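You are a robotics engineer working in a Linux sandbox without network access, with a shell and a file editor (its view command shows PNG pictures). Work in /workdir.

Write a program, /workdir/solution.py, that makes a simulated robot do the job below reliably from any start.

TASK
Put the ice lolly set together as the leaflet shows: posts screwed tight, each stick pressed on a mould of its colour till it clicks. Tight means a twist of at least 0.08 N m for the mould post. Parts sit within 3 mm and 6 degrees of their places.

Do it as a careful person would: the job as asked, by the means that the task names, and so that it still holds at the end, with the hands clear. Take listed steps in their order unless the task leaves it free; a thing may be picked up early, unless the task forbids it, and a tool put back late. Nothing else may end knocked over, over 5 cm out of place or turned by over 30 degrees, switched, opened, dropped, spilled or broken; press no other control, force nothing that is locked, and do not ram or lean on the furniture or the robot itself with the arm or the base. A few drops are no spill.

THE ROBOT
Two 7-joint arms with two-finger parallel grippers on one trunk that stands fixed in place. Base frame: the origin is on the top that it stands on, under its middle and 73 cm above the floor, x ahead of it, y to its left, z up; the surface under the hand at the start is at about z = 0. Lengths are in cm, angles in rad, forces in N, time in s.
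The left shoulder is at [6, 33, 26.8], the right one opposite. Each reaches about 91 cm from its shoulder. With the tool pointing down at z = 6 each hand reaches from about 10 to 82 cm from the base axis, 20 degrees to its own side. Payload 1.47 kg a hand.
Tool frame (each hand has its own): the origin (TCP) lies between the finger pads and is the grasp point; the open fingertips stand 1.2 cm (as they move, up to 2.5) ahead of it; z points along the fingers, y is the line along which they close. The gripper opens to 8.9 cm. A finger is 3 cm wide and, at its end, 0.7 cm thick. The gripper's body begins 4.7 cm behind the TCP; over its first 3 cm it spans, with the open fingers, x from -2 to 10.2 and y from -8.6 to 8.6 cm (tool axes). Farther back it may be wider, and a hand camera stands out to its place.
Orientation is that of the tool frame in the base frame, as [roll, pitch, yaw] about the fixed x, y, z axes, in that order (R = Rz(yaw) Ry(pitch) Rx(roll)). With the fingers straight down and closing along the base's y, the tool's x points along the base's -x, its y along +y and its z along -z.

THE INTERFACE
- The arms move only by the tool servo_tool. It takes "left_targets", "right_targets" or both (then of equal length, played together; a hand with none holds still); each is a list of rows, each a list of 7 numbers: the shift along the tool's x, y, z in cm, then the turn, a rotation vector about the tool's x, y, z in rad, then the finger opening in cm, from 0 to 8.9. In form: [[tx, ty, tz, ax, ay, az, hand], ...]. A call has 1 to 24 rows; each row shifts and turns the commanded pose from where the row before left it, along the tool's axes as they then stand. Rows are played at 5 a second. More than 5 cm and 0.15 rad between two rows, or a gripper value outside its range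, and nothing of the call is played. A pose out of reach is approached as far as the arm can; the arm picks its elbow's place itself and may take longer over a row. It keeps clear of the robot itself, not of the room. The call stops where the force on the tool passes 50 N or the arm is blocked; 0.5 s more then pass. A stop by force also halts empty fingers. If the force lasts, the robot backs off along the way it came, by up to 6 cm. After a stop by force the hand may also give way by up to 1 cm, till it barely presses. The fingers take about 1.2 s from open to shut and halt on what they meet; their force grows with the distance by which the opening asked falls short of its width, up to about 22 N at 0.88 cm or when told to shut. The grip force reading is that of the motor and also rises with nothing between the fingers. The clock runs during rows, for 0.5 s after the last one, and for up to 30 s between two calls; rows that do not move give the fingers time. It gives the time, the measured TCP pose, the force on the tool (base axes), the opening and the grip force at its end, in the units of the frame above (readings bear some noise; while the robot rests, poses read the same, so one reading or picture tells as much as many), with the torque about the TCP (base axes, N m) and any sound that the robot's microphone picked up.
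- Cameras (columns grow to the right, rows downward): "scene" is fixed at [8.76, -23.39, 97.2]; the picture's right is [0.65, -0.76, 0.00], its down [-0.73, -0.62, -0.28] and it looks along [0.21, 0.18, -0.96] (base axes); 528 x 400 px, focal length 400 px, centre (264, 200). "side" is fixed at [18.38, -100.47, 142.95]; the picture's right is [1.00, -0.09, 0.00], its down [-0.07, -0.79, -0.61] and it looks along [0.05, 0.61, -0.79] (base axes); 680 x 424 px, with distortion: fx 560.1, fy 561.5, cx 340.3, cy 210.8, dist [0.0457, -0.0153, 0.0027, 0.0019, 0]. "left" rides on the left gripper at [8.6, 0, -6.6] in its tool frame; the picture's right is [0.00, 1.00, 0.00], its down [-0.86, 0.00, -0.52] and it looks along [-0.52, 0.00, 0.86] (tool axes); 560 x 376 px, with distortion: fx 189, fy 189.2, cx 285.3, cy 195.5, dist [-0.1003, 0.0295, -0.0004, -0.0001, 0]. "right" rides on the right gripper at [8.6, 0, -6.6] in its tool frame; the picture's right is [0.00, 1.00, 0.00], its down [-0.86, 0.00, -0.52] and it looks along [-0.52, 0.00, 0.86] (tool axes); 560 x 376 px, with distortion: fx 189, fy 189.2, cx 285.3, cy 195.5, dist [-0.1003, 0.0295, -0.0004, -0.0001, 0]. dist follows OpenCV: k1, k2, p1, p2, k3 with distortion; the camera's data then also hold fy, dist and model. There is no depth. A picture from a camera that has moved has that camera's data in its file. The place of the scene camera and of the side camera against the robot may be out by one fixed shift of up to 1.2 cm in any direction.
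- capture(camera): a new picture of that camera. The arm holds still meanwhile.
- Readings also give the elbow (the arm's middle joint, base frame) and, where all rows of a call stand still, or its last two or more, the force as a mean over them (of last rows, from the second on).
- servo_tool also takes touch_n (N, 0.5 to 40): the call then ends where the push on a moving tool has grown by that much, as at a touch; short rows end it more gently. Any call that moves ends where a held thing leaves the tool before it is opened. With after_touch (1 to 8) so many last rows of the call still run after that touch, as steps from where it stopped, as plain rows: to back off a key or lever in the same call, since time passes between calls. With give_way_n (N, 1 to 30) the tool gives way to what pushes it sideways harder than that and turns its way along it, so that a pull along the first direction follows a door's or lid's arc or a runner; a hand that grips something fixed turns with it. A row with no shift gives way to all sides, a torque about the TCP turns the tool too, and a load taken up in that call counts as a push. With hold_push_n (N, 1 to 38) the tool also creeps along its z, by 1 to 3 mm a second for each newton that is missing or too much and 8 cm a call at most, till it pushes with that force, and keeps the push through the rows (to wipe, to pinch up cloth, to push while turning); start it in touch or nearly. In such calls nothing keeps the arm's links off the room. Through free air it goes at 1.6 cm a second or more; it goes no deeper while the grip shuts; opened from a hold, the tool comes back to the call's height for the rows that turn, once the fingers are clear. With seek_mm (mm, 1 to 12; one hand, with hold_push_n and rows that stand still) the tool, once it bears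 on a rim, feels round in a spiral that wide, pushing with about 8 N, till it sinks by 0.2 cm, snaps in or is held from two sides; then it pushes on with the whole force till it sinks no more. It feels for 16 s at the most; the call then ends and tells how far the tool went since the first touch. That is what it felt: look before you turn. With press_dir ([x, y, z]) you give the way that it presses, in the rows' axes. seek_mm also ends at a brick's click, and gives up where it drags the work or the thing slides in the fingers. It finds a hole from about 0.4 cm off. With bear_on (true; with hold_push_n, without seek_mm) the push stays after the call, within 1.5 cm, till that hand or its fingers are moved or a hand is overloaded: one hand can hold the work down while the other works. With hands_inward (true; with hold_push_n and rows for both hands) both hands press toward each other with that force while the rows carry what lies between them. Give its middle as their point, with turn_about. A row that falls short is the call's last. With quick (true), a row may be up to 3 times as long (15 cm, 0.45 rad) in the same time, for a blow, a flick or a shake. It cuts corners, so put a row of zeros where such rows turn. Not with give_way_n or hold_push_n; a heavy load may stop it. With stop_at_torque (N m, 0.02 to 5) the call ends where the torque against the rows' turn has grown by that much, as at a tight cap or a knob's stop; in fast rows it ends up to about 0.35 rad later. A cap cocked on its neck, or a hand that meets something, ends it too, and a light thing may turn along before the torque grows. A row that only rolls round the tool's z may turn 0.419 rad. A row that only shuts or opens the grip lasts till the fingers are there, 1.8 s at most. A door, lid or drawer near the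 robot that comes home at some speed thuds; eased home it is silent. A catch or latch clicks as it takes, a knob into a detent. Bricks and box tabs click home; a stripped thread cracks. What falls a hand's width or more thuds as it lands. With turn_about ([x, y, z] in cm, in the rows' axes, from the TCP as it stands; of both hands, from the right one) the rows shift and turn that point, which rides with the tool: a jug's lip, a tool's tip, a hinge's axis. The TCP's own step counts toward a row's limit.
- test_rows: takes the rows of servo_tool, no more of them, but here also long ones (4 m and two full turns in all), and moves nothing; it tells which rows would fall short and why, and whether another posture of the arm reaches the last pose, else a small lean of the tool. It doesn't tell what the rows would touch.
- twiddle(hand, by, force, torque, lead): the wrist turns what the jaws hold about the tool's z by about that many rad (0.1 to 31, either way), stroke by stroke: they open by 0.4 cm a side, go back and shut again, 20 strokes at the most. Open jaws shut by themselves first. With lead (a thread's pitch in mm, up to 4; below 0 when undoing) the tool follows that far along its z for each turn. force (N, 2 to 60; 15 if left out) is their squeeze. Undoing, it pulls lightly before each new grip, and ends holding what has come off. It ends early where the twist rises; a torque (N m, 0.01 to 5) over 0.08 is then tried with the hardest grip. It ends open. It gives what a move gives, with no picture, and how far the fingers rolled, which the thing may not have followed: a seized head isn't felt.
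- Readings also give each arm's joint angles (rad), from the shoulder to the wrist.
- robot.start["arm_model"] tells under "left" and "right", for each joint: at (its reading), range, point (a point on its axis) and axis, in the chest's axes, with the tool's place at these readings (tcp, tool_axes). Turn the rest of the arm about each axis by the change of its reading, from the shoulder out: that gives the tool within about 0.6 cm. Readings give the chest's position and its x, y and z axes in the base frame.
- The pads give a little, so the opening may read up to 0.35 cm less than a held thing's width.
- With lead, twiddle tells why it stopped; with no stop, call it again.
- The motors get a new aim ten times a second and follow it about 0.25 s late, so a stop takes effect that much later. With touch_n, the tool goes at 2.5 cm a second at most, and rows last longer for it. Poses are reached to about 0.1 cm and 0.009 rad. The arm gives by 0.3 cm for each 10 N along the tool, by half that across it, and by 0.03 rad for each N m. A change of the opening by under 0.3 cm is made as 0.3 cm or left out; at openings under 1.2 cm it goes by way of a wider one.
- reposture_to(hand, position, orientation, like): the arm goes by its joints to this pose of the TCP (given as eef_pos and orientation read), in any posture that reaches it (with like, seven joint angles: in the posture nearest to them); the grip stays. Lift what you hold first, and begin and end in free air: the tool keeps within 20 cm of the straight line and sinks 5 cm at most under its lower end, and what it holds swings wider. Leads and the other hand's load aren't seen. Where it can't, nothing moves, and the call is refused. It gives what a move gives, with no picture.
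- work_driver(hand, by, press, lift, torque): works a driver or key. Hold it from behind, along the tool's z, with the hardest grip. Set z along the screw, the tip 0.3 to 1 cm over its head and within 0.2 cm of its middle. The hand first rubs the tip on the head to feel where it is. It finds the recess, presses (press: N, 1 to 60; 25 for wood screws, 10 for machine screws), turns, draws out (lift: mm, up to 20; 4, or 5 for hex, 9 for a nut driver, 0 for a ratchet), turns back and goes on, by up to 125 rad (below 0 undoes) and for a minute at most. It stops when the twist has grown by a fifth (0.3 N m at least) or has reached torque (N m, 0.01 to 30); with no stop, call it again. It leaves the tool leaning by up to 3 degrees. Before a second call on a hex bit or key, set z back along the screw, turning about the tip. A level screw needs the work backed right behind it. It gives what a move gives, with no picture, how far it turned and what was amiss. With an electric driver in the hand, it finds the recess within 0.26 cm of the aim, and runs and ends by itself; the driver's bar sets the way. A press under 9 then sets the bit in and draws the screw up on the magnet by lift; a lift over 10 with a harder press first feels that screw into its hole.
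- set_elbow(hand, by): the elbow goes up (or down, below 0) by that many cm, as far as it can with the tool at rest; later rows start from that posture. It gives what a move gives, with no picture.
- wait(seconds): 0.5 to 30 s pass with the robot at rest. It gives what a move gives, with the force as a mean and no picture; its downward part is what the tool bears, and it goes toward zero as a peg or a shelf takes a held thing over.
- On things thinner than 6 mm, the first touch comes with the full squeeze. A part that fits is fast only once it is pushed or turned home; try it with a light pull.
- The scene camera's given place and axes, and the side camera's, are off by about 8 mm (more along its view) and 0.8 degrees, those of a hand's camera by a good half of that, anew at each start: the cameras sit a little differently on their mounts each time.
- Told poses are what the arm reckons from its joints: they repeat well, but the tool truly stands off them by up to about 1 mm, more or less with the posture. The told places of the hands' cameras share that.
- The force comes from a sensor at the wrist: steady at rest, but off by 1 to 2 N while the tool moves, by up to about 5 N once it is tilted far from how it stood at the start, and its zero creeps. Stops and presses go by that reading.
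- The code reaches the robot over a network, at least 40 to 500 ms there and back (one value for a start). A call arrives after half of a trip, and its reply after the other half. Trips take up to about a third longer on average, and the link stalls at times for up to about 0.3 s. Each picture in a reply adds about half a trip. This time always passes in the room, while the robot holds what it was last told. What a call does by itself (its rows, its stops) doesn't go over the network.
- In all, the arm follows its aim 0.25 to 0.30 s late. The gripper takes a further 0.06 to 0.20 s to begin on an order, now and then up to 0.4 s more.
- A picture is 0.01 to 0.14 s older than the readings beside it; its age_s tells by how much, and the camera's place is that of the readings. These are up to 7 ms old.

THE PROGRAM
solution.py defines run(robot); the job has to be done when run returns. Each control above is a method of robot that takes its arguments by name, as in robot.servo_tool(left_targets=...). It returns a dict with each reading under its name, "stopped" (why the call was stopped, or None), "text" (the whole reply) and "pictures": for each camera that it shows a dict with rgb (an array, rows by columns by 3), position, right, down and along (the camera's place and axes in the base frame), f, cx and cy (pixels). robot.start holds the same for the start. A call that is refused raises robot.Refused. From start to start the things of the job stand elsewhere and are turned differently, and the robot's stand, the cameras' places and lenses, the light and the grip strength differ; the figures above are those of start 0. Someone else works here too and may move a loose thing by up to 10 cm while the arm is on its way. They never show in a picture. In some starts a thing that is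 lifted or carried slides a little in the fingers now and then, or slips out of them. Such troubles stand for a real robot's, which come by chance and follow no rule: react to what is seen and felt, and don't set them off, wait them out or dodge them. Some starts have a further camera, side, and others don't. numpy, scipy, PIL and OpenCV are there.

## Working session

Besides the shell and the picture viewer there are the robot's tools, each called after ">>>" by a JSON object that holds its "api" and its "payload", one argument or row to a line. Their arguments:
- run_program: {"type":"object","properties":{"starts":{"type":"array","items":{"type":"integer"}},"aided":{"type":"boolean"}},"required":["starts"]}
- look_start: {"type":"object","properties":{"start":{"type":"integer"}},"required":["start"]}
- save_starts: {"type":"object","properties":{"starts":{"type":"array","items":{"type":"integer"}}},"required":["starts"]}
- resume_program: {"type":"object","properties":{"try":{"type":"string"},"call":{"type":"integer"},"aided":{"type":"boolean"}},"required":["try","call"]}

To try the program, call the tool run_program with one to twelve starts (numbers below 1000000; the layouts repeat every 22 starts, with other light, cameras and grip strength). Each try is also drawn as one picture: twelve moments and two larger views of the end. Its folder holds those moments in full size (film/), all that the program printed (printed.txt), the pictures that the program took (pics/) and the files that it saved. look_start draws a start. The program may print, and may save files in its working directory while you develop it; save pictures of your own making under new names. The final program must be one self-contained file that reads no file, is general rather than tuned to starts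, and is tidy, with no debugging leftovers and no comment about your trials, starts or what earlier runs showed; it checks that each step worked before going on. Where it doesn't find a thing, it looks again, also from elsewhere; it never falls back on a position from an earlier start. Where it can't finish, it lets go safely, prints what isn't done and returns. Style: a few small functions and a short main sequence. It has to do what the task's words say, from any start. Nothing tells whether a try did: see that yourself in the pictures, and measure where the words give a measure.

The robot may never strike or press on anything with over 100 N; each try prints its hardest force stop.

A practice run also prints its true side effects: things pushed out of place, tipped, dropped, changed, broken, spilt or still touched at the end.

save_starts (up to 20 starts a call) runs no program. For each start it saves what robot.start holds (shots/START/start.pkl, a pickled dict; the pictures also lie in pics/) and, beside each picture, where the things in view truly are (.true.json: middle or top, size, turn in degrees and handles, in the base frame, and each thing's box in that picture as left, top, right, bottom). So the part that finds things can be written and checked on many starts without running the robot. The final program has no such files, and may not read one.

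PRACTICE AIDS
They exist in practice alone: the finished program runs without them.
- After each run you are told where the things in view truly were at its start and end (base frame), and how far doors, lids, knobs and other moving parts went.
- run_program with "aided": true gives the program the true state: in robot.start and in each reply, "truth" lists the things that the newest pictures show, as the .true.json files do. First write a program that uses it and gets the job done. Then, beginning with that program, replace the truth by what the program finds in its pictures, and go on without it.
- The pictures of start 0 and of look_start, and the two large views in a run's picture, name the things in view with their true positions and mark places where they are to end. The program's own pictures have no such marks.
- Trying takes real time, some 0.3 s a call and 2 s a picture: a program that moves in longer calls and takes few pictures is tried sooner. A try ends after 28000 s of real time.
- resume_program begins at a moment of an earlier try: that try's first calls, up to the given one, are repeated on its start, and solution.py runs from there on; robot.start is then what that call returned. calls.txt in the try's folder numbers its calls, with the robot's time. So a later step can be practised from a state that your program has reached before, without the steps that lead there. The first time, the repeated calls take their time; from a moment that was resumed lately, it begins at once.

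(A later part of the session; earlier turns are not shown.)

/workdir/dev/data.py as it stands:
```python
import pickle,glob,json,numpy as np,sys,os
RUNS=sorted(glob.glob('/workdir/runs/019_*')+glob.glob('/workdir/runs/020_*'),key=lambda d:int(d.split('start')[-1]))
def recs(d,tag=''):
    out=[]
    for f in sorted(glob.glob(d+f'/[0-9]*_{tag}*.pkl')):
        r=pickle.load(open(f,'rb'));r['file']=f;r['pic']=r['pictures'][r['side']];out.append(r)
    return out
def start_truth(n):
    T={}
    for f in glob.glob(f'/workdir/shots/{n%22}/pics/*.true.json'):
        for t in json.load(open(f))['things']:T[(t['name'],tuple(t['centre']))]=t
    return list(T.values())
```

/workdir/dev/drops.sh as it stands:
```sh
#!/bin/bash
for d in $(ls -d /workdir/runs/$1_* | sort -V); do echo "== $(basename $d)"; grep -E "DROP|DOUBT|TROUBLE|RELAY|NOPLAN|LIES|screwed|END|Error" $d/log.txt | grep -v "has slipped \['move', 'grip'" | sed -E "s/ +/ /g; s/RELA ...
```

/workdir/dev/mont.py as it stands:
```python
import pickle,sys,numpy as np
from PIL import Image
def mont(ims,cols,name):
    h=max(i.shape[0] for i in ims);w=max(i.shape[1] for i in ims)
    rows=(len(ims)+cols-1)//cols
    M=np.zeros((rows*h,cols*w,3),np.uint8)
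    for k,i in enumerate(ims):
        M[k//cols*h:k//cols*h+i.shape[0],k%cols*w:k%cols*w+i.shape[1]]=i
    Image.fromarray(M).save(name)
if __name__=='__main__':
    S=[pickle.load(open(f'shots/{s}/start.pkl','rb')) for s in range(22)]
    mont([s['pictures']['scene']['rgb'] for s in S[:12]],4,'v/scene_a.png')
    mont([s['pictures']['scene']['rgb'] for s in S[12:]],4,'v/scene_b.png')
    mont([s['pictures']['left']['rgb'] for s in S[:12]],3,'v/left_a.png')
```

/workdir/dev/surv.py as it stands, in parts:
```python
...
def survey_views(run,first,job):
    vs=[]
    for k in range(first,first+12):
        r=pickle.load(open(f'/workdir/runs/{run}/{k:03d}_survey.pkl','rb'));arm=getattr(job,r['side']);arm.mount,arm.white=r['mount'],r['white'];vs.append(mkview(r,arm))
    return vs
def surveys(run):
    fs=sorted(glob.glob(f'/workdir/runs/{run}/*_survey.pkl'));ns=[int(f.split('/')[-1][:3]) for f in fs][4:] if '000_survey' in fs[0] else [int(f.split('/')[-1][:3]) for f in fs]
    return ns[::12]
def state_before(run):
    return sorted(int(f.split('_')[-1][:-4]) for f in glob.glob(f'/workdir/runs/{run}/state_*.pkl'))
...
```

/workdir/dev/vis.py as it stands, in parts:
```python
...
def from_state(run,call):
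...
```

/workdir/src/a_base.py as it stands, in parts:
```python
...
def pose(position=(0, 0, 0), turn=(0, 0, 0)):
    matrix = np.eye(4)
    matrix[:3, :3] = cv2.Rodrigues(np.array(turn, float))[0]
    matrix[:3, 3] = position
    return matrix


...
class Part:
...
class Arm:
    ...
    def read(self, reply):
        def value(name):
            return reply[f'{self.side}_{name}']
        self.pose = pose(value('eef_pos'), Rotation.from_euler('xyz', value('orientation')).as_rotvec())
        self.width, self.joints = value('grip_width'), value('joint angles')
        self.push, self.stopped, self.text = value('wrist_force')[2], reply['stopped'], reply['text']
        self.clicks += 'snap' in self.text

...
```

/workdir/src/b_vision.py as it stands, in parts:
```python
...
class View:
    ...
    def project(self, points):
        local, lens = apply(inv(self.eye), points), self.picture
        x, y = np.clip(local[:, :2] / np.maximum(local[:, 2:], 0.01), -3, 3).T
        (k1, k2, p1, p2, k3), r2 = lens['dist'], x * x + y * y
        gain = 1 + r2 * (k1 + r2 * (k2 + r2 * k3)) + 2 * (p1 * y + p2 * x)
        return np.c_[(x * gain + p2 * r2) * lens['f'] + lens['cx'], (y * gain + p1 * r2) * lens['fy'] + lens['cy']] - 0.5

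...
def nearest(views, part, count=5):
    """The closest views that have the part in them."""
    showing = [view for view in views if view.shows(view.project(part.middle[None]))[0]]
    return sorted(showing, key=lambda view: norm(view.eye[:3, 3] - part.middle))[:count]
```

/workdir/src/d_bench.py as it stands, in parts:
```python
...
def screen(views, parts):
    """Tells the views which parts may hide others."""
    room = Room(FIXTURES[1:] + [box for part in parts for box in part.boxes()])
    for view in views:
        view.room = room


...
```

```bash
cd /workdir; cat src/e_job*; cat dev/shim.py
```

```text
# ------------------------------------------------------------------------------------ the job

# From how high above its seat a part is lowered, to where, with what push, and below which height it is in.
ENTRIES = {'post': (2.0, -0.2, 6, 0.74), 'deck': (2.0, -0.4, 3.5, 0.45), 'mould': (6.8, -0.5, 3.5, 0.9),
           'stick': (6.4, 4.3, 3.5, 4.9)}
STUD_TOP = 1.03     # how far above its seat a post is that stands on the top of its stud
PECKS = [(radius * np.cos(angle), radius * np.sin(angle))
         for radius, count in ((0, 1), (0.24, 6), (0.45, 12)) for angle in 2 * np.pi * np.arange(count) / count]


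class Job(Bench):
    lost = True         # whether the table has to be looked over before going on
    turned = 0.0        # how far the post in hand is screwed on

    def hands(self):
        return [self.right] if self.steadying else self.arms

    def options(self, part, start, goals):
        """The ways to take the part from start to one of the goals, the easiest first."""
        ghost, found = Part(part.kind, part.colour, start), []
        for arm in self.hands():
            room = self.room(arm, part)
            around = room if ghost.stands else self.room(arm, part, self.base)      # the tray's floor will be felt
            for pick, width, cost in grasps(ghost):
                cost += strain(arm, pick, width + 1.4, around) + 0.3 * arm.parked
                for goal in goals if cost < np.inf else []:
                    place = goal @ inv(start) @ pick
                    (reach, _, _, roll, _, _), source = arm.polar(place), arm.polar(pick)
                    total = cost + strain(arm, place, width + 1.0, room) + 0.1 * abs(roll - source[3])
                    way = norm((goal - start)[:2, 3])
                    total += 2 * (way > 1) + (0.02 * (reach + source[0]) + 0.3 * way) * (part.kind == 'post')
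                    found += [(total, arm, pick, width, place, goal)] if total < np.inf else []
        return [option[1:] for option in sorted(found, key=lambda option: option[0])]

    def plan(self, part, goals):
        """The easiest way that the arm can follow: the arm, the grip, its width and the goal."""
        refused = []
        for arm, pick, width, place, goal in self.options(part, part.pose, goals):
            if len(refused) > 150 or any(pick is other for other in refused):
                continue
            self.make_way(arm)
            if abs(arm.joints[2]) > 0.8:
                arm.shift_elbow(20)
            if not arm.can_follow([raised(pick, 8), pick]):
                refused.append(pick)
            elif not arm.can_follow([raised(pick, 8), raised(place, 7), place]):
                refused.append(place)
            else:
                return arm, pick, width, goal
        return None

    def approach(self, part, goals):
        """Brings a hand over the part and looks, anew if the part is not quite where it was thought."""
        for _ in range(4):
            if not (plan := self.plan(part, goals)):
                break
            arm, pick, width, goal = plan
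            arm.opening, before = width + 1.4, part.pose
            if fit([part], [self.look(arm, raised(pick, 8))], RESTING) < SEEN:
                break
            if drift(before, part.pose) < 1:
                return arm, part.pose @ inv(before) @ pick, width, goal
        raise Trouble(f'the {part} cannot be taken where it was')

    def pinch(self, arm, part, width):
        """Shuts the fingers on the part, which centres it between them."""
        arm.grip(0)
        if abs(arm.width - width) > 0.4:
            raise Trouble(f'the {part} is not in the fingers')
        aside = apply(inv(arm.pose) @ part.pose, (0, 0, max(GRIPS[part.kind][0], 0)))[1]
        part.pose = pose(-aside * arm.pose[:3, 1]) @ part.pose

    def pinch_across(self, arm, post, width):
        """Centres the post at right angles to the grip that follows, if there is room for that."""
        pick, room = arm.aim, self.room(arm, post)
        sweeps = [[pick @ pose(turn=(0, 0, way * np.pi * k / 8)) for k in range(1, 5)] for way in (1, -1)]
        cost, sweep = min(((sum(strain(arm, at, width + 1.4, room) for at in sweep), sweep) for sweep in sweeps),
                          key=lambda entry: entry[0])
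        if cost < np.inf:
            arm.play(sweep + sweep[-1:])
            self.pinch(arm, post, width)
            arm.grip(width + 1.4)
            arm.play(sweep[-2::-1] + [pick, pick])

    def take(self, part, goals):
        """Grips the part, and returns the arm and the goal that it has chosen, in the base's frame."""
        arm, pick, width, goal = self.approach(part, goals)
        leeway = 0 if part.stands else 0.6          # beside a lying part the fingertips go down till they touch
        arm.move(raised(pick, 4))
        if arm.lower(4 + leeway, 4, 0.5 - leeway / 2) and arm.pose[2, 3] > pick[2, 3] + leeway + 0.1:
            raise Trouble(f'the fingers met something on the way to the {part}')
        if part.kind == 'post' and part.stands:
            self.pinch_across(arm, part, width)
        self.pinch(arm, part, width)
        arm.load, arm.grasp, arm.source, arm.held = part, arm.width, part.pose, inv(arm.pose) @ part.pose
        self.pending, part.rack = (part, inv(self.base.pose) @ goal), 0
        return arm, self.pending[1]

    def offset(self, arm, seat):
        """Where the held part is, seen from its seat."""
        return (inv(self.base.pose @ seat) @ arm.pose @ arm.held)[:3, 3]

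    def entered(self, arm):
        part, seat = self.pending
        offset = self.offset(arm, seat)
        return norm(offset[:2]) < 0.7 and offset[2] < ENTRIES[part.kind][-1]

    def regard(self, arm, view):
        """Sees whether the held part has slid in the fingers."""
        part = arm.load
        before, freedom = part.pose, [.15, .15, 1, .02, .02, .005] if part is self.deck else [.03, .03, 1, .005, .005, .005]
        quality = fit([part], [view], np.array(freedom), pivot=pose(arm.pose[:3, 3]), reaches=(12, 7, 4, 2.5, 2))
        if quality > SEEN and (part is self.deck or drift(before, part.pose) > 0.38):
            arm.held = inv(arm.pose) @ part.pose

    def line_up(self, arm, seat, height):
        """Carries the held part to this height over its seat, checking both by sight."""
        if arm.load is self.deck:       # it will hide the base
            self.track(self.look(arm, raised(arm.aim, 9)))
        for _ in range(3):
            view = self.look(arm, raised(self.base.pose @ seat @ inv(arm.held), height + 1))
            self.regard(arm, view)
            if arm.load is self.deck or self.track(view):
                return arm.move(raised(self.base.pose @ seat @ inv(arm.held), height))
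        raise Trouble('the set does not stay put')

    def enter(self, arm, seat):
        """Lowers the held part into its seat; where it meets a rim, it is lifted and tried at the spots round about."""
        part = arm.load
        height, depth, push, _ = ENTRIES[part.kind]
        self.turned = self.left.clicks = self.right.clicks = 0
        self.line_up(arm, seat, height)
        level = rim = STUD_TOP
        for x, y in PECKS:
            if x or y:
                height = level + 0.35
                arm.play([raised(arm.aim, 0.35), *[pose((x, y, height)) @ self.base.pose @ seat @ inv(arm.held)] * 2])
            arm.lower(height - depth, push, max(0.12, (height - depth) / 17))
            level = self.offset(arm, seat)[2]
            rim = max(rim, level)
            if part.kind == 'post' and level < rim - 0.06 and not self.entered(arm):    # on the stud's chamfer
                arm.seek(2)
            if self.entered(arm):
                return
        if part.kind == 'post':         # it may have slid and caught the thread, and would then drag the base along
            arm.load = None
        raise Trouble(f'the {part} does not go into its place')

    def put_down(self, arm, where, height):
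        part = arm.load
        self.travel(arm, raised(where @ inv(arm.held), height))
        arm.lower(height + 0.5, 3, height / 15)
        part.pose = where
        self.let_go(arm)

    def let_go(self, arm):
        arm.load = None
        arm.servo([arm.pose])
        arm.grip(min(8.9, arm.width + 1.1))
        arm.move(raised(arm.aim, 7))

    def finish(self, arm, part, seat):
        """Lets go and looks. A post's twist and a stick's click have told already; the rest must be seen in place."""
        part.pose, part.placed, self.sights = self.base.pose @ seat, True, []
        self.let_go(arm)
        view = self.look(arm)
        self.track(view)
        if part.kind in ('deck', 'mould') and match([part], [view]) < 0.2:
            part.placed = False
            raise Trouble(f'the {part} does not sit in its place')

    def clear_of_shoulder(self, arm):
        """The least move of the base, within the room it has, that takes its studs out of the arm's blind zone."""
        rim = ring(1.9, *SHAPES['base'][0][-1][1:], 2)
        rim = np.vstack([rim + share * (np.roll(rim, 1, axis=0) - rim) for share in np.arange(0, 1, 0.1)])
        room = self.room(arm, self.base, own_column=False)

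        def cost(move):
            where = pose((*move[:2], 0)) @ self.base.pose @ upright((0, 0, 0), move[2])
            studs = apply(where, [(STUD_X, 0, 0), (-STUD_X, 0, 0)]) - arm.shoulder
            gap = room.gap(np.c_[apply(where, rim), np.full(len(rim), 0.8)])
            return 4 * max(0, 20.5 - norm(studs[:, :2], axis=1).min()) + 8 * max(0, -gap) + norm(move * [1, 1, 8])

        moves = np.array(list(itertools.product(np.arange(0, 4.1, .5), range(-2, 3), np.arange(-.3, .31, .05))))
        *shift, turn = min(moves, key=cost)
        return pose((*shift, 0)) @ self.base.pose @ upright((0, 0, 0), turn)

    def slide_base(self):
        """Where the base lies too near a shoulder, two fingertips on it draw it out a little."""
        arm = min(self.arms, key=lambda arm: norm(self.base.position - arm.shoulder))
        for _ in range(3):
            goal, room = self.clear_of_shoulder(arm), self.room(arm, self.base)
            if drift(self.base.pose, goal) < 1.2:
                return
            holds = [tool_pose((x, -2.5, 0.5), -np.pi / 2, (lean, 0, 0)) @ pose((-1.5, 0, -tip_reach(8.9)))
                     for x in (0, 3, -3) for lean in (0.1, 0.2, 0.3)]
            hold = min(holds, key=lambda h: sum(strain(arm, at @ h, 8.9, room) for at in (self.base.pose, goal)))
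            self.make_way(arm)
            arm.opening = 8.9
            self.travel(arm, raised(self.base.pose @ hold, 1.5))
            if not arm.lower(2.5, 4):
                raise Trouble('the base is not felt where it was')
            arm.play(arm.route([goal @ inv(self.base.pose) @ raised(arm.aim, -0.1)], 0.4))
            self.base.pose = goal
            self.track(self.look(arm, raised(arm.aim, 12)))

    def screw(self, arm, post):
        """Turns the post home, stroke by stroke, till the twist has twice stopped the hand."""
        (radius, azimuth, *_), height, room = arm.polar(arm.pose), arm.aim[2, 3], self.room(arm, post)
        height += self.turned * THREAD_PITCH / (2 * np.pi)

        def at(roll, push=0.0):
            return arm.from_polar(radius, azimuth, height - push - self.turned * THREAD_PITCH / (2 * np.pi), roll)

        def rolls(end, step):
            start = arm.polar(arm.aim)[3]
            return np.linspace(start, end, int(abs(end - start) / step) + 2)[1:]

        span, stops, almost = 0.6, 0, THREAD_ANGLE - 2.7
        while span < 1.95 and all(strain(arm, at(side * (span + 0.2)), 3, room) < 9 for side in (1, -1)):
            span += 0.2
        for _ in range(int(16 / span) + 5):
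            start, near = arm.polar(arm.aim)[3], self.turned > almost - 0.1
            end, push, step = (-span, 0.7, 0.1) if near else (max(-span, start - almost + self.turned), 0.35, 0.4)
            arm.play([at(start, push)] * 2)
            arm.play([at(roll, push) for roll in rolls(min(end, start), step)], stop_at_torque=0.14)
            stops += bool(arm.stopped)
            now = arm.polar(arm.pose)[3]
            self.turned += start - now
            if stops >= 2 and self.turned > THREAD_ANGLE / 2:
                return
            if now < 0.6 - span:
                arm.play([at(now)])
                arm.grip(2.9)
                arm.play([at(roll) for roll in rolls(span, 0.41)])
                arm.grip(0)
                if abs(arm.width - GRIPS['post'][1]) > 0.4:
                    break
        raise Trouble(f'the {post} does not come tight')

    def steady(self):
        """Rests the left fingertips on the deck's end, which would tip when a stick is pressed."""
        arm = self.left
        holds = [self.deck.pose @ upright((10.15 + 2 * turn, 0, 0.4), turn) @ tool_pose((0, 0, 0), 0, (0, lean, 0))
                 @ pose((-1.5, 0, -tip_reach(8.9))) for lean in (0.9, 0.72, 0.55) for turn in (0, -0.28)]
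        radius, azimuth, *_ = arm.polar(holds[0])
        self.make_way(arm)
        arm.opening, ready = 8.9, arm.from_polar(max(radius - 6, 30), azimuth + 0.35, 28, 1.6)
        self.travel(arm, ready)
        arm.settle(ready)
        for hold in holds:
            if self.room(arm, self.deck).gap(arm.balls(hold)) > 0 and arm.can_follow([raised(hold, 8), hold]):
                self.travel(arm, raised(hold, 1.2))
                if not arm.lower(2, 3) or abs(arm.pose[2, 3] - hold[2, 3]) > 0.5:
                    raise Trouble('the deck is not felt where it was')
                arm.play([raised(arm.aim, -0.3)] * 2)
                self.steadying, self.sights = True, []
                return
        raise Trouble('the left hand cannot steady the deck')

    def press(self, arm, stick, seat):
        """Pushes the stick down, harder and harder, till it has clicked."""
        arm.lower(max(self.offset(arm, seat)[2], 0) + 0.9, 12, 0.25)
        if not (self.left.clicks or self.right.clicks):     # its plug may stand on the mould's rim
            arm.seek(4)
        while not (self.left.clicks or self.right.clicks):
            if arm.push > 42 or (inv(self.base.pose @ seat) @ arm.aim @ arm.held)[2, 3] < -2.5:
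                raise Trouble(f'the {stick} does not click')
            arm.play([raised(arm.aim, -0.2)] * 2)

    def places(self, part):
        return [self.base.pose @ seat for seat in self.seats(part)]

    def relay(self, part):
        """Sets the part down on a clear spot from where it can go on: upright if a hand can, else on its side."""
        goals, spots = self.places(part), self.clearings(part)
        for rest in [rest for rest, rack in RESTS[part.kind] if not rack and part is not self.deck][:-1]:
            rests = [upright(spot, yaw) @ rest for spot in spots for yaw in np.arange(8) * np.pi / 4]
            goals = [where for where in rests if self.options(part, where, goals)]
            if self.plan(part, goals):
                arm, goal = self.take(part, goals)
                return self.put_down(arm, self.base.pose @ goal, 2)
        raise Trouble(f'no hand can take the {part} to its place')

    def next_part(self, kind):
        """Of the parts that a hand can take to a seat: one half in, a fallen one, or the nearest to a shoulder."""
        def effort(part):
            begun = min(norm((part.position - place[:3, 3])[:2]) for place in self.places(part)) < 1
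            reach = min(norm((part.position - arm.shoulder)[:2]) for arm in self.arms)
            return not begun, part.stands, -part.position[1] if kind == 'post' else reach

        for _ in range(4):
            parts = sorted(self.loose(kind), key=effort)
            for part in parts if kind != 'post' or parts[0].stands else []:     # a post is screwed on from above
                if (kind != 'post' or part.stands) and self.plan(part, self.places(part)):
                    return part
            self.relay(parts[0])
        raise Trouble(f'no hand can take a {kind} to its place')

    def mount(self, kind):
        """Puts one more part of this kind into its place."""
        if kind == 'stick' and not self.steadying:
            self.steady()
        part = self.next_part(kind)
        arm, seat = self.take(part, self.places(part))
        if not self.entered(arm):
            self.enter(arm, seat)
        arm.load = None
        if kind == 'post':
            self.screw(arm, part)
        if kind == 'stick':
            self.press(arm, part, seat)
        self.finish(arm, part, seat)

    def withdraw(self):
        """Puts back what is held and takes both hands out of the way."""
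        for arm in self.arms[::-1]:
            arm.read(self.robot.wait(seconds=1))
            if arm.holds and not self.entered(arm):
                self.put_down(arm, arm.source, 6.5)
            elif arm.pose[2, 3] < 21:
                self.let_go(arm)
            arm.load = None
            self.park(arm)
        self.steadying = False

    def attempt(self, step, *arguments):
        """Does the step; after a mishap it looks the table over afresh and tries again."""
        for _ in range(5):
            try:
                if self.lost:
                    self.withdraw()
                    self.survey()
                    self.lost = False
                return step(*arguments)
            except (Trouble, self.robot.Refused) as trouble:
                self.lost, why = True, trouble
        raise Trouble(why)


def run(robot):
    job = Job(robot)
    try:
        job.attempt(job.slide_base)
        for kind in ('post', 'deck', 'mould', 'stick'):
            while job.loose(kind):
                job.attempt(job.mount, kind)
    except Trouble as why:
        print(f'Stopped, as {why}. Not in place:', ', '.join(str(part) for part in job.parts if not part.placed))
    try:
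        job.withdraw()
    except (Trouble, robot.Refused) as why:
        print(f'The hands are not parked, as {why}.')


# ==== development shim
import pickle, time, traceback
NAMES={'base':'mould base','deck':'mould deck','post':'mould post','mould':'lolly mould','stick':'lolly stick'}
HALF={'base':.95,'deck':.2,'post':3.7,'mould':4.2,'stick':5.1}
DEV={'calls':0,'n':0,'t':0,'truth':None,'job':None}
def log(*a):
    with open('log.txt','a') as f: print(*[np.round(x,2).tolist() if isinstance(x,(np.ndarray,float)) else x for x in a],file=f)
def patch(owner,name):
    def deco(f):
        old=getattr(owner,name) if owner else globals()[name]
        new=lambda *a,**k:f(old,*a,**k)
        setattr(owner,name,new) if owner else globals().__setitem__(name,new)
    return deco
def err(part):
    ts=[t for t in DEV['truth'] or [] if t['name']==NAMES[part.kind]]
    if not ts or part.pose is None:return ''
    mid=apply(part.pose,(0,0,HALF[part.kind]));t=min(ts,key=lambda t:norm(mid-t['centre']))
    e=np.r_[mid-t['centre'],0 if part.kind=='post' else np.degrees(wrap(2*(yaw_of(part.pose)-np.radians(t['yaw'])))/2),t['tilt']]
    return ('BIG ' if norm(e[:3])>.25 or abs(e[3])>2.5 else 'e ')+str(np.round(e,2).tolist())
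class Proxy:
    def __init__(s,r):s._r=r
    def __getattr__(s,n):
        f=getattr(s._r,n)
        if n in('start','Refused') or not callable(f):return f
        def g(*a,**k):
            try:r=f(*a,**k)
            except s._r.Refused as e:
                log('   REFUSED',n,str(e)[:150]);raise
            DEV['t']=r.get('t',DEV['t']);DEV['calls']+=1
            if n=='capture':DEV['truth']=r.get('truth')
            if n=='test_rows':
                if 'fall short' in r['text']:log('   TEST',r['text'][:160].replace('\n',' '))
            else:
                for l in r['text'].split('\n'):
                    if 'heard' in l:log('   HEARD',r['t'],l)
                if n in('set_elbow','reposture_to'):log('   ',n,k['hand'],r[k['hand']+'_joint angles'])
                if 'out of reach' in r['text'] or r['stopped'] and not any(w in r['text'] for w in('was asked','amount asked','it sank')):log('   STOP',r['t'],n,r['stopped'] or 'reach')
            return r
        return g
@patch(Trouble,'__init__')
def _(old,s,*a):
    log('   TROUBLE',DEV['t'],*a,[f.name for f in traceback.extract_stack()[:-2] if f.name not in('_','<lambda>')][-4:]);Exception.__init__(s,*a)
@patch(Bench,'look')
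def _(old,s,arm,where=None):
    v=old(s,arm,where);tag=[f.name for f in traceback.extract_stack() if f.name not in('_','<lambda>','<listcomp>')][-1]
    pickle.dump(dict(pic=v.picture,side=arm.side,tool=arm.pose,width=arm.width,mount=arm.mount,white=arm.white,truth=DEV['truth'],tag=tag,
        parts=[(p.kind,p.colour,p.pose,p.placed,p.rack) for p in s.parts],hands=s.other(arm).balls() if s.steadying else None,
        index=s.parts.index(DEV['part']) if DEV.get('part') else None),open(f"{DEV['n']:03d}_{tag}.pkl",'wb'));DEV['n']+=1
    return v
@patch(Bench,'survey')
def _(old,s):
    t=time.process_time();old(s);log('survey',DEV['t'],'cpu',time.process_time()-t,'pic',DEV['n'])
    for p in s.parts:
        if (not p.placed or p is s.base) and (not s.pending or p.kind==s.pending[0].kind):log('     ',str(p),p.middle,round(np.degrees(yaw_of(p.pose))),'' if p.stands else 'LIES')
@patch(None,'fit')
def _(old,parts,views,*a,**k):
    b=parts[0].pose;q=old(parts,views,*a,**k);tag=[f.name for f in traceback.extract_stack() if f.name not in('_','<lambda>')][-1]
    if tag in('approach','regard','calibrate') or tag=='track' and k['reaches'][0]==3:log('   fit',tag,DEV['n']-1,'q',float(q),'d',float(drift(b,parts[0].pose)),err(parts[0]))
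    return q
@patch(Job,'mount')
def _(old,s,kind):
    log('t',DEV['t'],kind,'call',DEV['calls'])
    keep=lambda o:{k:v for k,v in o.__dict__.items() if k not in('robot','arms','left','right','sights') and not callable(v)}
    P=lambda p:None if p is None else s.parts.index(p)
    st=keep(s);st['parts']=[dict(p.__dict__) for p in s.parts];st['pending']=s.pending and (P(s.pending[0]),s.pending[1])
    for k in('furniture','neighbour'):st[k]=[tuple(b) for b in st[k]]
    del st['base'],st['deck']
    pickle.dump((st,[keep(a)|{'load':None} for a in s.arms]),open(f"state_{DEV['calls']}.pkl",'wb'))
    return old(s,kind)
@patch(Job,'plan')
def _(old,s,part,goals):
    DEV['part']=part;r=old(s,part,goals)
    if not r:log('  NOPLAN',str(part),part.position,len(goals));return r
    if not any(f.name=='approach' for f in traceback.extract_stack()):return r
    arm,pick,width,goal=r
    log('  plan',str(part),arm.side,width,arm.polar(pick),arm.polar(goal@inv(part.pose)@pick));return r
@patch(Job,'relay')
def _(old,s,part):
    log('  RELAY',str(part),part.middle,np.array(s.clearings(part))[:,:2]);old(s,part);log('   set down',part.middle,part.stands)
@patch(Job,'take')
def _(old,s,*a):
    r=old(s,*a);DEV['seat']=r[1];log('   gripped',r[0].width);return r
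def peek(arm):
    if not globals().get('PEEK'):return ''
    tr=arm.robot.capture(camera=arm.side)['truth'];j=DEV['job'];part=j.pending[0];mid=apply(arm.pose@arm.held,(0,0,HALF[part.kind]))
    t=min([t for t in tr if t['name']==NAMES[part.kind]],key=lambda t:norm(mid-t['centre']));b=[t for t in tr if t['name']=='mould base'][0]
    return f"| true-est {np.round(t['centre']-mid,1).tolist()} tilt {t['tilt']} base {b['centre']} {b['yaw']} {b['tilt']}"
@patch(Job,'finish')
def _(old,s,*a):
    old(s,*a);DEV['done']=DEV.get('done',0)+1
    if DEV['done']==globals().get('ONLY'):raise Done
class Done(Exception):pass
@patch(Arm,'lower')
def _(old,s,d,t,*a):
    r=old(s,d,t,*a)
    if s.held is not None and s.opening==0:log('   lower',float(d),r,DEV['job'].offset(s,DEV['seat']),s.push,peek(s))
    return r
@patch(Arm,'seek')
def _(old,s,w):
    old(s,w);log('   SEEK',DEV['t'],DEV['job'].offset(s,DEV['seat']),(s.stopped or '')[30:70],peek(s))
@patch(Job,'screw')
def _(old,s,arm,post):
    old(s,arm,post);log('   screwed',float(s.turned))
@patch(Job,'press')
def _(old,s,arm,stick,seat):
    old(s,arm,stick,seat);log('   pressed',s.offset(arm,seat),arm.push)
@patch(Job,'steady')
def _(old,s):
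    old(s);log('   steady',s.left.polar(s.left.pose),s.left.push,s.left.joints)
@patch(Job,'__init__')
def _(old,s,robot):
    old(s,robot);DEV['job']=s
    if 'STATE' in globals():
        import base64
        st,arms=pickle.loads(base64.b64decode(STATE))
        for p,d in zip(s.parts,st.pop('parts')):p.__dict__.update(d)
        for k in('furniture','neighbour'):st[k]=[Box(*b) for b in st[k]]
        if 'leaflet_foot' not in st:del st['furniture'][0];st['leaflet_foot']=st['centre']*[1,1,0]+[7.5,0,0]
        st['pending']=st['pending'] and (s.parts[st['pending'][0]],st['pending'][1])
        s.__dict__.update(st);s.lost=False;s.slide_base=lambda:None
        for a,d in zip(s.arms,arms):a.__dict__.update(d)
@patch(None,'run')
def _(old,robot):
    try:old(Proxy(robot))
    except Done:pass
    except Exception:
        log(traceback.format_exc());raise
    log('END',DEV['t'],'cpu',time.process_time(),[str(p) for p in DEV['job'].parts if not p.placed])
@patch(Job,'clear_of_shoulder')
def _(old,s,arm):
    g=old(s,arm);log('  SLIDE',s.base.position,float(np.degrees(yaw_of(s.base.pose))),'->',g[:2,3],float(np.degrees(yaw_of(g))));return g

@patch(Bench,'find_set')
def _(old,s,views):
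    r=old(s,views)
    if len(views)==2:log('   DOUBT',DEV['n'],err(s.base))
    return r

# forced drops, for practice: DROPS = {kind: how many}
@patch(Bench,'travel')
def _(old,s,arm,goal):
    left=globals().get('DROPS',{})
    if arm.load and 'line_up' in [f.name for f in traceback.extract_stack()] and norm((goal-arm.aim)[:2,3])>6 and left.get(arm.load.kind) and id(arm.load) not in DEV.setdefault('dropped',[]):
        left[arm.load.kind]-=1;DEV['dropped'].append(id(arm.load))
        share=np.random.default_rng(int(abs(arm.pose[0,3])*1000)+globals().get('SEED',0)).uniform(.1,1)
        def move(*stops):
            del arm.move
            way=arm.route(stops);n=max(2,int(share*len(way)));arm.play(way[:n-1])
            rows=arm.rows((way[n-1:]+way[-1:]*3)[:3])
            for r in rows:r[6]=arm.width+2.5
            arm.read(s.robot.servo_tool(**{arm.side+'_targets':rows}));arm.aim=arm.pose;log('   DROP',str(arm.load),float(share),arm.pose[:3,3])
            s.robot.wait(seconds=1.5);arm.grip(0);raise Trouble('not dropped')
        arm.move=move
    old(s,arm,goal)
```

```bash
cd /workdir; cat dev/surv.py dev/s7.py; cat dev/s3.py; ls runs | tail -12; dev/drops.sh 049 900
```

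```text
exec(open('/workdir/dev/vis.py').read())
import glob
def survey_views(run,first,job):
    vs=[]
    for k in range(first,first+12):
        r=pickle.load(open(f'/workdir/runs/{run}/{k:03d}_survey.pkl','rb'));arm=getattr(job,r['side']);arm.mount,arm.white=r['mount'],r['white'];vs.append(mkview(r,arm))
    return vs
def surveys(run):
    fs=sorted(glob.glob(f'/workdir/runs/{run}/*_survey.pkl'));ns=[int(f.split('/')[-1][:3]) for f in fs][4:] if '000_survey' in fs[0] else [int(f.split('/')[-1][:3]) for f in fs]
    return ns[::12]
def state_before(run):
    return sorted(int(f.split('_')[-1][:-4]) for f in glob.glob(f'/workdir/runs/{run}/state_*.pkl'))
def falls(part,views):
    out=[]
    for v in views:
        _,px,n=v.outline(part)
        if len(px):out.append(v.fall(part.colour,px[None]-1.8*n,px[None]+1.8*n)[0])
    return np.concatenate(out) if out else np.zeros(1)
def inside(part,views):
    out=[]
    for v in views:
        P=apply(part.pose,[(0,0,z) for z in np.linspace(1,5.5,8)]);px=v.project(P);k=v.shows(px)&~v.room.hides(v.eye[:3,3],P,part)
        out+=list(sample(v.map(part.colour),px[None])[0][k])
    return np.mean(out) if out else 0
exec(open('/workdir/dev/surv.py').read())
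for run,k in (('048_start68',1),('048_start71',0),('048_start72',0),('048_start74',0),('048_start69',0),('048_start80',0),('047_start66',0),('046_start51',0)):
    calls=state_before(run);job=from_state(run,calls[1] if k==0 else calls[-1]);views=survey_views(run,surveys(run)[k],job);screen(views,job.found());t=time.time()
    tr={tuple(t['centre']) for v in views for t in v.r['truth'] if t['name']=='mould post'}
    try:job.find_all(views)
    except Trouble as e:print(e)
    print(run,tr,[p.middle for p in job.loose('post')],round(time.time()-t))
    for p in job.loose('post'):
        if p.stands:continue
        t=time.time();goals=job.places(p)
        for rest in [rest for rest, rack in RESTS[p.kind] if not rack][:-1]:
            rests = [upright(spot, yaw) @ rest for spot in job.clearings(p) for yaw in np.arange(8) * np.pi / 4]
            goals = [where for where in rests if job.options(p, where, goals)];o=job.options(p,p.pose,goals)
            print('   ',len(goals),len(o),{x[2] for x in o},round(time.time()-t))
exec(open('/workdir/dev/surv.py').read())
seen=set()
for d in sorted(glob.glob('/workdir/runs/0[34]*'))[::-1]:
    fs=sorted(glob.glob(d+'/0*.pkl'))[:13]
    if len(fs)<13 or 'calibrate' not in fs[11] or d.split('start')[1] in seen:continue
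    seen.add(d.split('start')[1]);n=int(d.split('start')[1])
    job=Job(R0(0));R=[pickle.load(open(f,'rb')) for f in fs];later=[pickle.load(open(f,'rb')) for f in sorted(glob.glob(d+'/0*.pkl'))[12:]]
    for r in later:a=getattr(job,r['side']);a.mount,a.white=r['mount'],r['white']
    if len({r['side'] for r in later})<2:continue
    views=[mkview(r,getattr(job,r['side'])) for r in R[:12]];job.deck.pose=R[12]['parts'][1][2];job.centre=job.deck.position;screen(views,[job.deck])
    job.find_all(views);T=start_truth(n)
    e=[norm(err(p,T)[:2]) for p in job.parts];print(d[-11:],'max err %.2f'%max(e),[str(p) for p,x in zip(job.parts,e) if x>.8],flush=True)
048_start74
048_start75
048_start77
048_start80
049_start68
049_start69
049_start71
049_start72
049_start74
049_start76
049_start78
049_start82
== 049_start68
 DROP 0.35 [32.01, 10.31, 11.07]| [45.1, 19.46, 0.91] 130 LIES| RELAY| NOPLAN16| NOPLAN6| TROUBLE 133.0 no hand can take the to its place ['attempt', 'mount', 'next_part', 'relay']| [45.11, 19.47, 0.89] 130 LIES| RELAY| NOPLAN16| NOPLAN6| TROUBLE 183.0 no hand can take the to its place ['attempt', 'mount', 'next_part', 'relay']| [45.07, 19.45, 0.89] 130 LIES| RELAY| NOPLAN16| NOPLAN6| TROUBLE 236.5 no hand can take the to its place ['attempt', 'mount', 'next_part', 'relay']| [45.1, 19.44, 0.91] 130 LIES| RELAY| NOPLAN16| NOPLAN6| TROUBLE 287.8 no hand can take the to its place ['attempt', 'mount', 'next_part', 'relay']| TROUBLE 287.8 no hand can take the to its place ['_run_code', '<module>', 'run', 'attempt']|END 307.0 cpu 54.02
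== 049_start69
 DROP 0.76 [23.22, -0.42, 10.4]| [24.1, -2.45, 1.43] -54 LIES| RELAY| DOUBT 29 BIG [-0.27, 0.04, -0.03, -0.32, 0.0]| screwed 18.78| DROP 0.32 [36.04, -26.09, 9.95]| [39.67, -31.17, 1.1] -149 LIES| RELAY| NOPLAN32| RELAY| screwed 18.91|END 501.6 cpu 36.44
== 049_start71
 DROP 0.52 [30.6, -9.16, 10.23]| [35.16, -8.22, 0.89] -97 LIES| RELAY| TROUBLE 173.3 the fingers met something on the way to the ['mount', 'next_part', 'relay', 'take']| [35.17, -8.22, 0.99] -97 LIES| RELAY| TROUBLE 249.8 the fingers met something on the way to the ['mount', 'next_part', 'relay', 'take']| [35.19, -8.23, 0.94] -97 LIES| RELAY| TROUBLE 324.4 the fingers met something on the way to the ['mount', 'next_part', 'relay', 'take']| [35.17, -8.21, 0.92] -97 LIES| RELAY| TROUBLE 403.8 the is not in the fingers ['next_part', 'relay', 'take', 'pinch']| TROUBLE 403.8 the is not in the fingers ['_run_code', '<module>', 'run', 'attempt']|END 418.4 cpu 53.83
== 049_start72
 DROP 0.67 [29.36, -13.52, 10.35]| DROP 0.37 [33.52, -11.19, 9.12]| screwed 19.17| DOUBT 44 e [0.16, -0.08, -0.02, -0.27, 0.0]| screwed 18.83|END 452.4 cpu 27.25
== 049_start74
 DROP 0.73 [26.52, -22.95, 11.02]| [36.88, -23.87, 1.03] 9 LIES| RELAY| NOPLAN32| NOPLAN21| TROUBLE 154.4 no hand can take the to its place ['attempt', 'mount', 'next_part', 'relay']| [36.88, -23.88, 1.08] 9 LIES| RELAY| NOPLAN32| NOPLAN22| TROUBLE 212.4 no hand can take the to its place ['attempt', 'mount', 'next_part', 'relay']| [36.89, -23.87, 1.05] 9 LIES| RELAY| NOPLAN32| NOPLAN22| TROUBLE 266.8 no hand can take the to its place ['attempt', 'mount', 'next_part', 'relay']| [36.87, -23.88, 1.07] 9 LIES| RELAY| NOPLAN32| NOPLAN22| TROUBLE 324.5 no hand can take the to its place ['attempt', 'mount', 'next_part', 'relay']| TROUBLE 324.5 no hand can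 take the to its place ['_run_code', '<module>', 'run', 'attempt']|END 348.4 cpu 69.28
== 049_start76
 DROP 0.97 [24.6, -23.7, 10.27]| screwed 18.81| screwed 18.87|END 327.2 cpu 16.04
== 049_start78
 DROP 0.63 [22.72, -23.34, 10.96]| [33.1, -22.59, 1.95] 73 LIES| RELAY| NOPLAN32| TROUBLE 219.3 the has slipped ['travel', 'move', 'play', 'servo']| [36.84, -9.92, 1.06] 93 LIES| RELAY| TROUBLE 304.6 the has slipped ['travel', 'move', 'play', 'servo']| [37.25, -9.91, 1.01] 92 LIES| RELAY| screwed 18.9| DROP 0.58 [29.77, -41.74, 10.36]| [34.04, -40.88, 1.82] -151 LIES| RELAY| screwed 18.83|END 772.7 cpu 55.48
== 049_start82
 DROP 0.43 [29.01, 4.6, 11.08]| screwed 18.78| DROP 0.96 [24.53, -19.49, 10.37]| [26.72, -15.48, 1.46] -165 LIES| RELAY| screwed 18.84|END 447.4 cpu 27.35
```

```bash
cd /workdir; cat dev/vis.py; cat dev/s4.py; ls runs/049_start68 | head -60; ls runs/049_start71 | tr '\n' ' '
```

```text
import sys,time;sys.path.insert(0,'/workdir/dev')
for f in('a_base','b_vision','c_plan','d_bench','e_job'):exec(compile(open(f'/workdir/src/{f}.py').read(),f,'exec'))
from data import *
from mont import mont
np.set_printoptions(precision=2,suppress=True,linewidth=200)
NAMES={'base':'mould base','deck':'mould deck','post':'mould post','mould':'lolly mould','stick':'lolly stick'}
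HALF={'base':.95,'deck':.2,'post':3.7,'mould':4.2,'stick':5.1}
class R0:
    def __init__(s,n):s.start=pickle.load(open(f'/workdir/shots/{n%22}/start.pkl','rb'));s.start.setdefault('stopped',None)
def mkview(r,arm):
    b=hand_balls(min(r['width'],8.9))[:-2];b=np.c_[apply(r['tool'],b[:,:3]),b[:,3]]
    if r.get('hands') is not None:b=np.vstack([b,r['hands']])
    v=View(arm,r['pic'],b);v.r=r;return v
def err(part,truth):
    mid=apply(part.pose,(0,0,HALF[part.kind]));t=min([t for t in truth if t['name']==NAMES[part.kind]],key=lambda t:norm(mid-t['centre']))
    return np.r_[mid-t['centre'],0 if part.kind=='post' else np.degrees(wrap(2*(yaw_of(part.pose)-np.radians(t['yaw'])))/2)]
def draw(v,parts,sc=4,size=50,shade=None):
    p=parts[0];c=v.project(p.points()).mean(0).round().astype(int);x0,y0=np.clip(c-size,0,[560-2*size,376-2*size])
    im=v.picture['rgb'] if shade is None else np.repeat((v.map(p.colour).clip(0,1)*255).astype(np.uint8)[...,None],3,2)
    im=(255*(im[y0:y0+2*size,x0:x0+2*size]/255.)**.7).astype(np.uint8);im=cv2.resize(im,None,fx=sc,fy=sc,interpolation=cv2.INTER_CUBIC)
    for p in parts:
        for q in v.outline(p)[1]:cv2.circle(im,tuple(((q-[x0,y0]+.5)*sc).astype(int).tolist()),1,(0,255,255),-1)
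    return im
def load(f):
    """a view and the parts from a picture saved by the shim"""
    r=pickle.load(open(f,'rb'));job=Job(R0(0));arm=getattr(job,r['side']);arm.mount,arm.white=r['mount'],r['white']
    for p,(k,c,T,pl,rack) in zip(job.parts,r['parts']):p.pose,p.placed,p.rack=T,pl,rack
    v=mkview(r,arm);screen([v],job.found());return v,job,None if r['index'] is None else job.parts[r['index']]
def from_state(run,call):
    st,arms=pickle.load(open(f'/workdir/runs/{run}/state_{call}.pkl','rb'));s=Job(R0(0))
    for p,d in zip(s.parts,st.pop('parts')):p.__dict__.update(d)
    for k in('furniture','neighbour'):st[k]=[Box(*b) for b in st[k]]
    if 'leaflet_foot' not in st:del st['furniture'][0];st['leaflet_foot']=st['centre']*[1,1,0]+[7.5,0,0]
    st['pending']=st['pending'] and (s.parts[st['pending'][0]],st['pending'][1]);s.__dict__.update(st)
    for a,d in zip(s.arms,arms):a.__dict__.update(d)
    return s
exec(open('/workdir/dev/surv.py').read())
rows=[]
for run,k,c in (('048_start68',1,(40,-5.7,3.4)),('048_start71',0,(42.7,-12.1,6.1)),('048_start72',0,(52.2,-1.7,1)),('048_start74',0,(27.7,-41,4.1))):
    job=from_state(run,state_before(run)[-1]);views=survey_views(run,surveys(run)[k],job);screen(views,[])
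    print(run,{(tuple(t['centre']),t['yaw'],t['tilt']) for v in views for t in v.r['truth'] if t['name']=='mould post'},[a.white for a in job.arms])
    g=Part('post','grey',pose(np.array(c)-[0,0,3.7]));ims=[]
    for v in nearest(views,g,5):
        x,y=v.project(np.array([c],float))[0].round().astype(int);x0,y0=np.clip([x-40,y-40],0,[480,296])
        ims.append(cv2.resize((255*(v.picture['rgb'][y0:y0+80,x0:x0+80]/255.)**.8).astype(np.uint8),None,fx=2.75,fy=2.75,interpolation=cv2.INTER_CUBIC))
    rows.append(np.hstack(ims))
cv2.imwrite('/workdir/v/a.png',np.vstack(rows)[...,::-1])
000_survey.pkl
001_survey.pkl
002_survey.pkl
003_survey.pkl
004_calibrate.pkl
005_calibrate.pkl
006_calibrate.pkl
007_calibrate.pkl
008_calibrate.pkl
009_calibrate.pkl
010_calibrate.pkl
011_calibrate.pkl
012_approach.pkl
013_survey.pkl
014_survey.pkl
015_survey.pkl
016_survey.pkl
017_survey.pkl
018_survey.pkl
019_survey.pkl
020_survey.pkl
021_survey.pkl
022_survey.pkl
023_survey.pkl
024_survey.pkl
025_survey.pkl
026_survey.pkl
027_survey.pkl
028_survey.pkl
029_survey.pkl
030_survey.pkl
031_survey.pkl
032_survey.pkl
033_survey.pkl
034_survey.pkl
035_survey.pkl
036_survey.pkl
037_survey.pkl
038_survey.pkl
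039_survey.pkl
040_survey.pkl
041_survey.pkl
042_survey.pkl
043_survey.pkl
044_survey.pkl
045_survey.pkl
046_survey.pkl
047_survey.pkl
048_survey.pkl
049_survey.pkl
050_survey.pkl
051_survey.pkl
052_survey.pkl
053_survey.pkl
054_survey.pkl
055_survey.pkl
056_survey.pkl
057_survey.pkl
058_survey.pkl
059_survey.pkl
000_survey.pkl 001_survey.pkl 002_survey.pkl 003_survey.pkl 004_calibrate.pkl 005_calibrate.pkl 006_calibrate.pkl 007_calibrate.pkl 008_calibrate.pkl 009_calibrate.pkl 010_calibrate.pkl 011_calibrate.pkl 012_approach.pkl 013_survey.pkl 014_survey.pkl 015_survey.pkl 016_survey.pkl 017_survey.pkl 018_survey.pkl 019_survey.pkl 020_survey.pkl 021_survey.pkl 022_survey.pkl 023_survey.pkl 024_survey.pkl 025_approach.pkl 026_survey.pkl 027_survey.pkl 028_survey.pkl 029_survey.pkl 030_survey.pkl 031_survey.pkl 032_survey.pkl 033_survey.pkl 034_survey.pkl 035_survey.pkl 036_survey.pkl 037_survey.pkl 038_approach.pkl 039_survey.pkl 040_survey.pkl 041_survey.pkl 042_survey.pkl 043_survey.pkl 044_survey.pkl 045_survey.pkl 046_survey.pkl 047_survey.pkl 048_survey.pkl 049_survey.pkl 050_survey.pkl 051_approach.pkl 052_survey.pkl 053_survey.pkl 054_survey.pkl 055_survey.pkl 056_survey.pkl 057_survey.pkl 058_survey.pkl 059_survey.pkl 060_survey.pkl 061_survey.pkl 062_survey.pkl 063_survey.pkl 064_approach.pkl calls.txt film film.png log.txt pics printed.txt solution.py state_130.pkl state_174.pkl state_219.pkl state_33.pkl state_84.pkl 
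```

```bash
cd /workdir; (timeout 550 python dev/s3.py > v/s3.txt 2>&1; cat v/s3.txt)
```

```text
049_start82 max err 0.48 []
049_start78 max err 0.32 []
049_start76 max err 0.21 []
049_start74 max err 0.26 []
049_start72 max err 0.23 []
049_start71 max err 0.24 []
049_start69 max err 0.33 []
049_start68 max err 0.24 []
048_start80 max err 0.36 []
048_start77 max err 0.23 []
048_start75 max err 0.23 []
048_start70 max err 0.29 []
048_start67 max err 0.30 []
047_start66 max err 0.26 []
046_start57 max err 0.30 []
046_start51 max err 0.59 []
046_start46 max err 0.35 []
042_start56 max err 0.33 []
037_start52 max err 0.20 []
036_start55 max err 0.40 []
035_start45 max err 0.25 []
030_start65 max err 0.28 []
030_start63 max err 0.23 []
030_start62 max err 0.28 []
030_start59 max err 0.34 []
030_start58 max err 0.32 []
030_start53 max err 0.30 []
030_start48 max err 0.20 []
030_start47 max err 0.79 []
030_start44 max err 0.37 []
```

```bash
cd /workdir; cat > dev/s8.py <<'EOF'
exec(open('/workdir/dev/surv.py').read())
rows=[]
for run,c in (('049_start68',(45.1,19.4,1)),('049_start71',(35.2,-8.2,1)),('049_start74',(36.9,-23.9,1))):
    job=from_state(run,state_before(run)[-1]);views=survey_views(run,surveys(run)[0],job);screen(views,[])
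    print(run,{(tuple(t['centre']),t['yaw'],t['tilt']) for v in views for t in v.r['truth'] if t['name'] in('mould post','mould deck','mould base')})
    g=Part('post','grey',pose(np.array(c)-[0,0,3.7]));ims=[]
    for v in nearest(views,g,3):
        x,y=v.project(np.array([c],float))[0].round().astype(int);x0,y0=np.clip([x-70,y-60],0,[420,256])
        ims.append(cv2.resize((255*(v.picture['rgb'][y0:y0+120,x0:x0+140]/255.)**.8).astype(np.uint8),None,fx=2.75,fy=2.75,interpolation=cv2.INTER_CUBIC))
    rows.append(np.hstack(ims))
cv2.imwrite('/workdir/v/a.png',np.vstack(rows)[...,::-1])
EOF
python dev/s8.py
```

```text
049_start68 {((47.3, -19.0, 3.7), 70.0, 0), ((45.1, 19.4, 1.0), 130.0, 90), ((22.7, -0.8, 1.0), -87.0, 0), ((39.0, -1.4, 2.2), -102.0, 0)}
049_start71 {((38.8, -45.8, 3.7), 58.0, 0), ((41.3, -19.6, 2.2), -91.0, 0), ((35.2, -8.2, 1.0), -98.0, 90), ((26.5, -20.7, 1.0), -94.0, 0)}
049_start74 {((25.1, -32.7, 1.0), -98.0, 0), ((36.8, -23.8, 1.0), -171.0, 90), ((43.3, -31.0, 2.2), -91.0, 0), ((47.4, -46.9, 3.7), 87.0, 0)}
```

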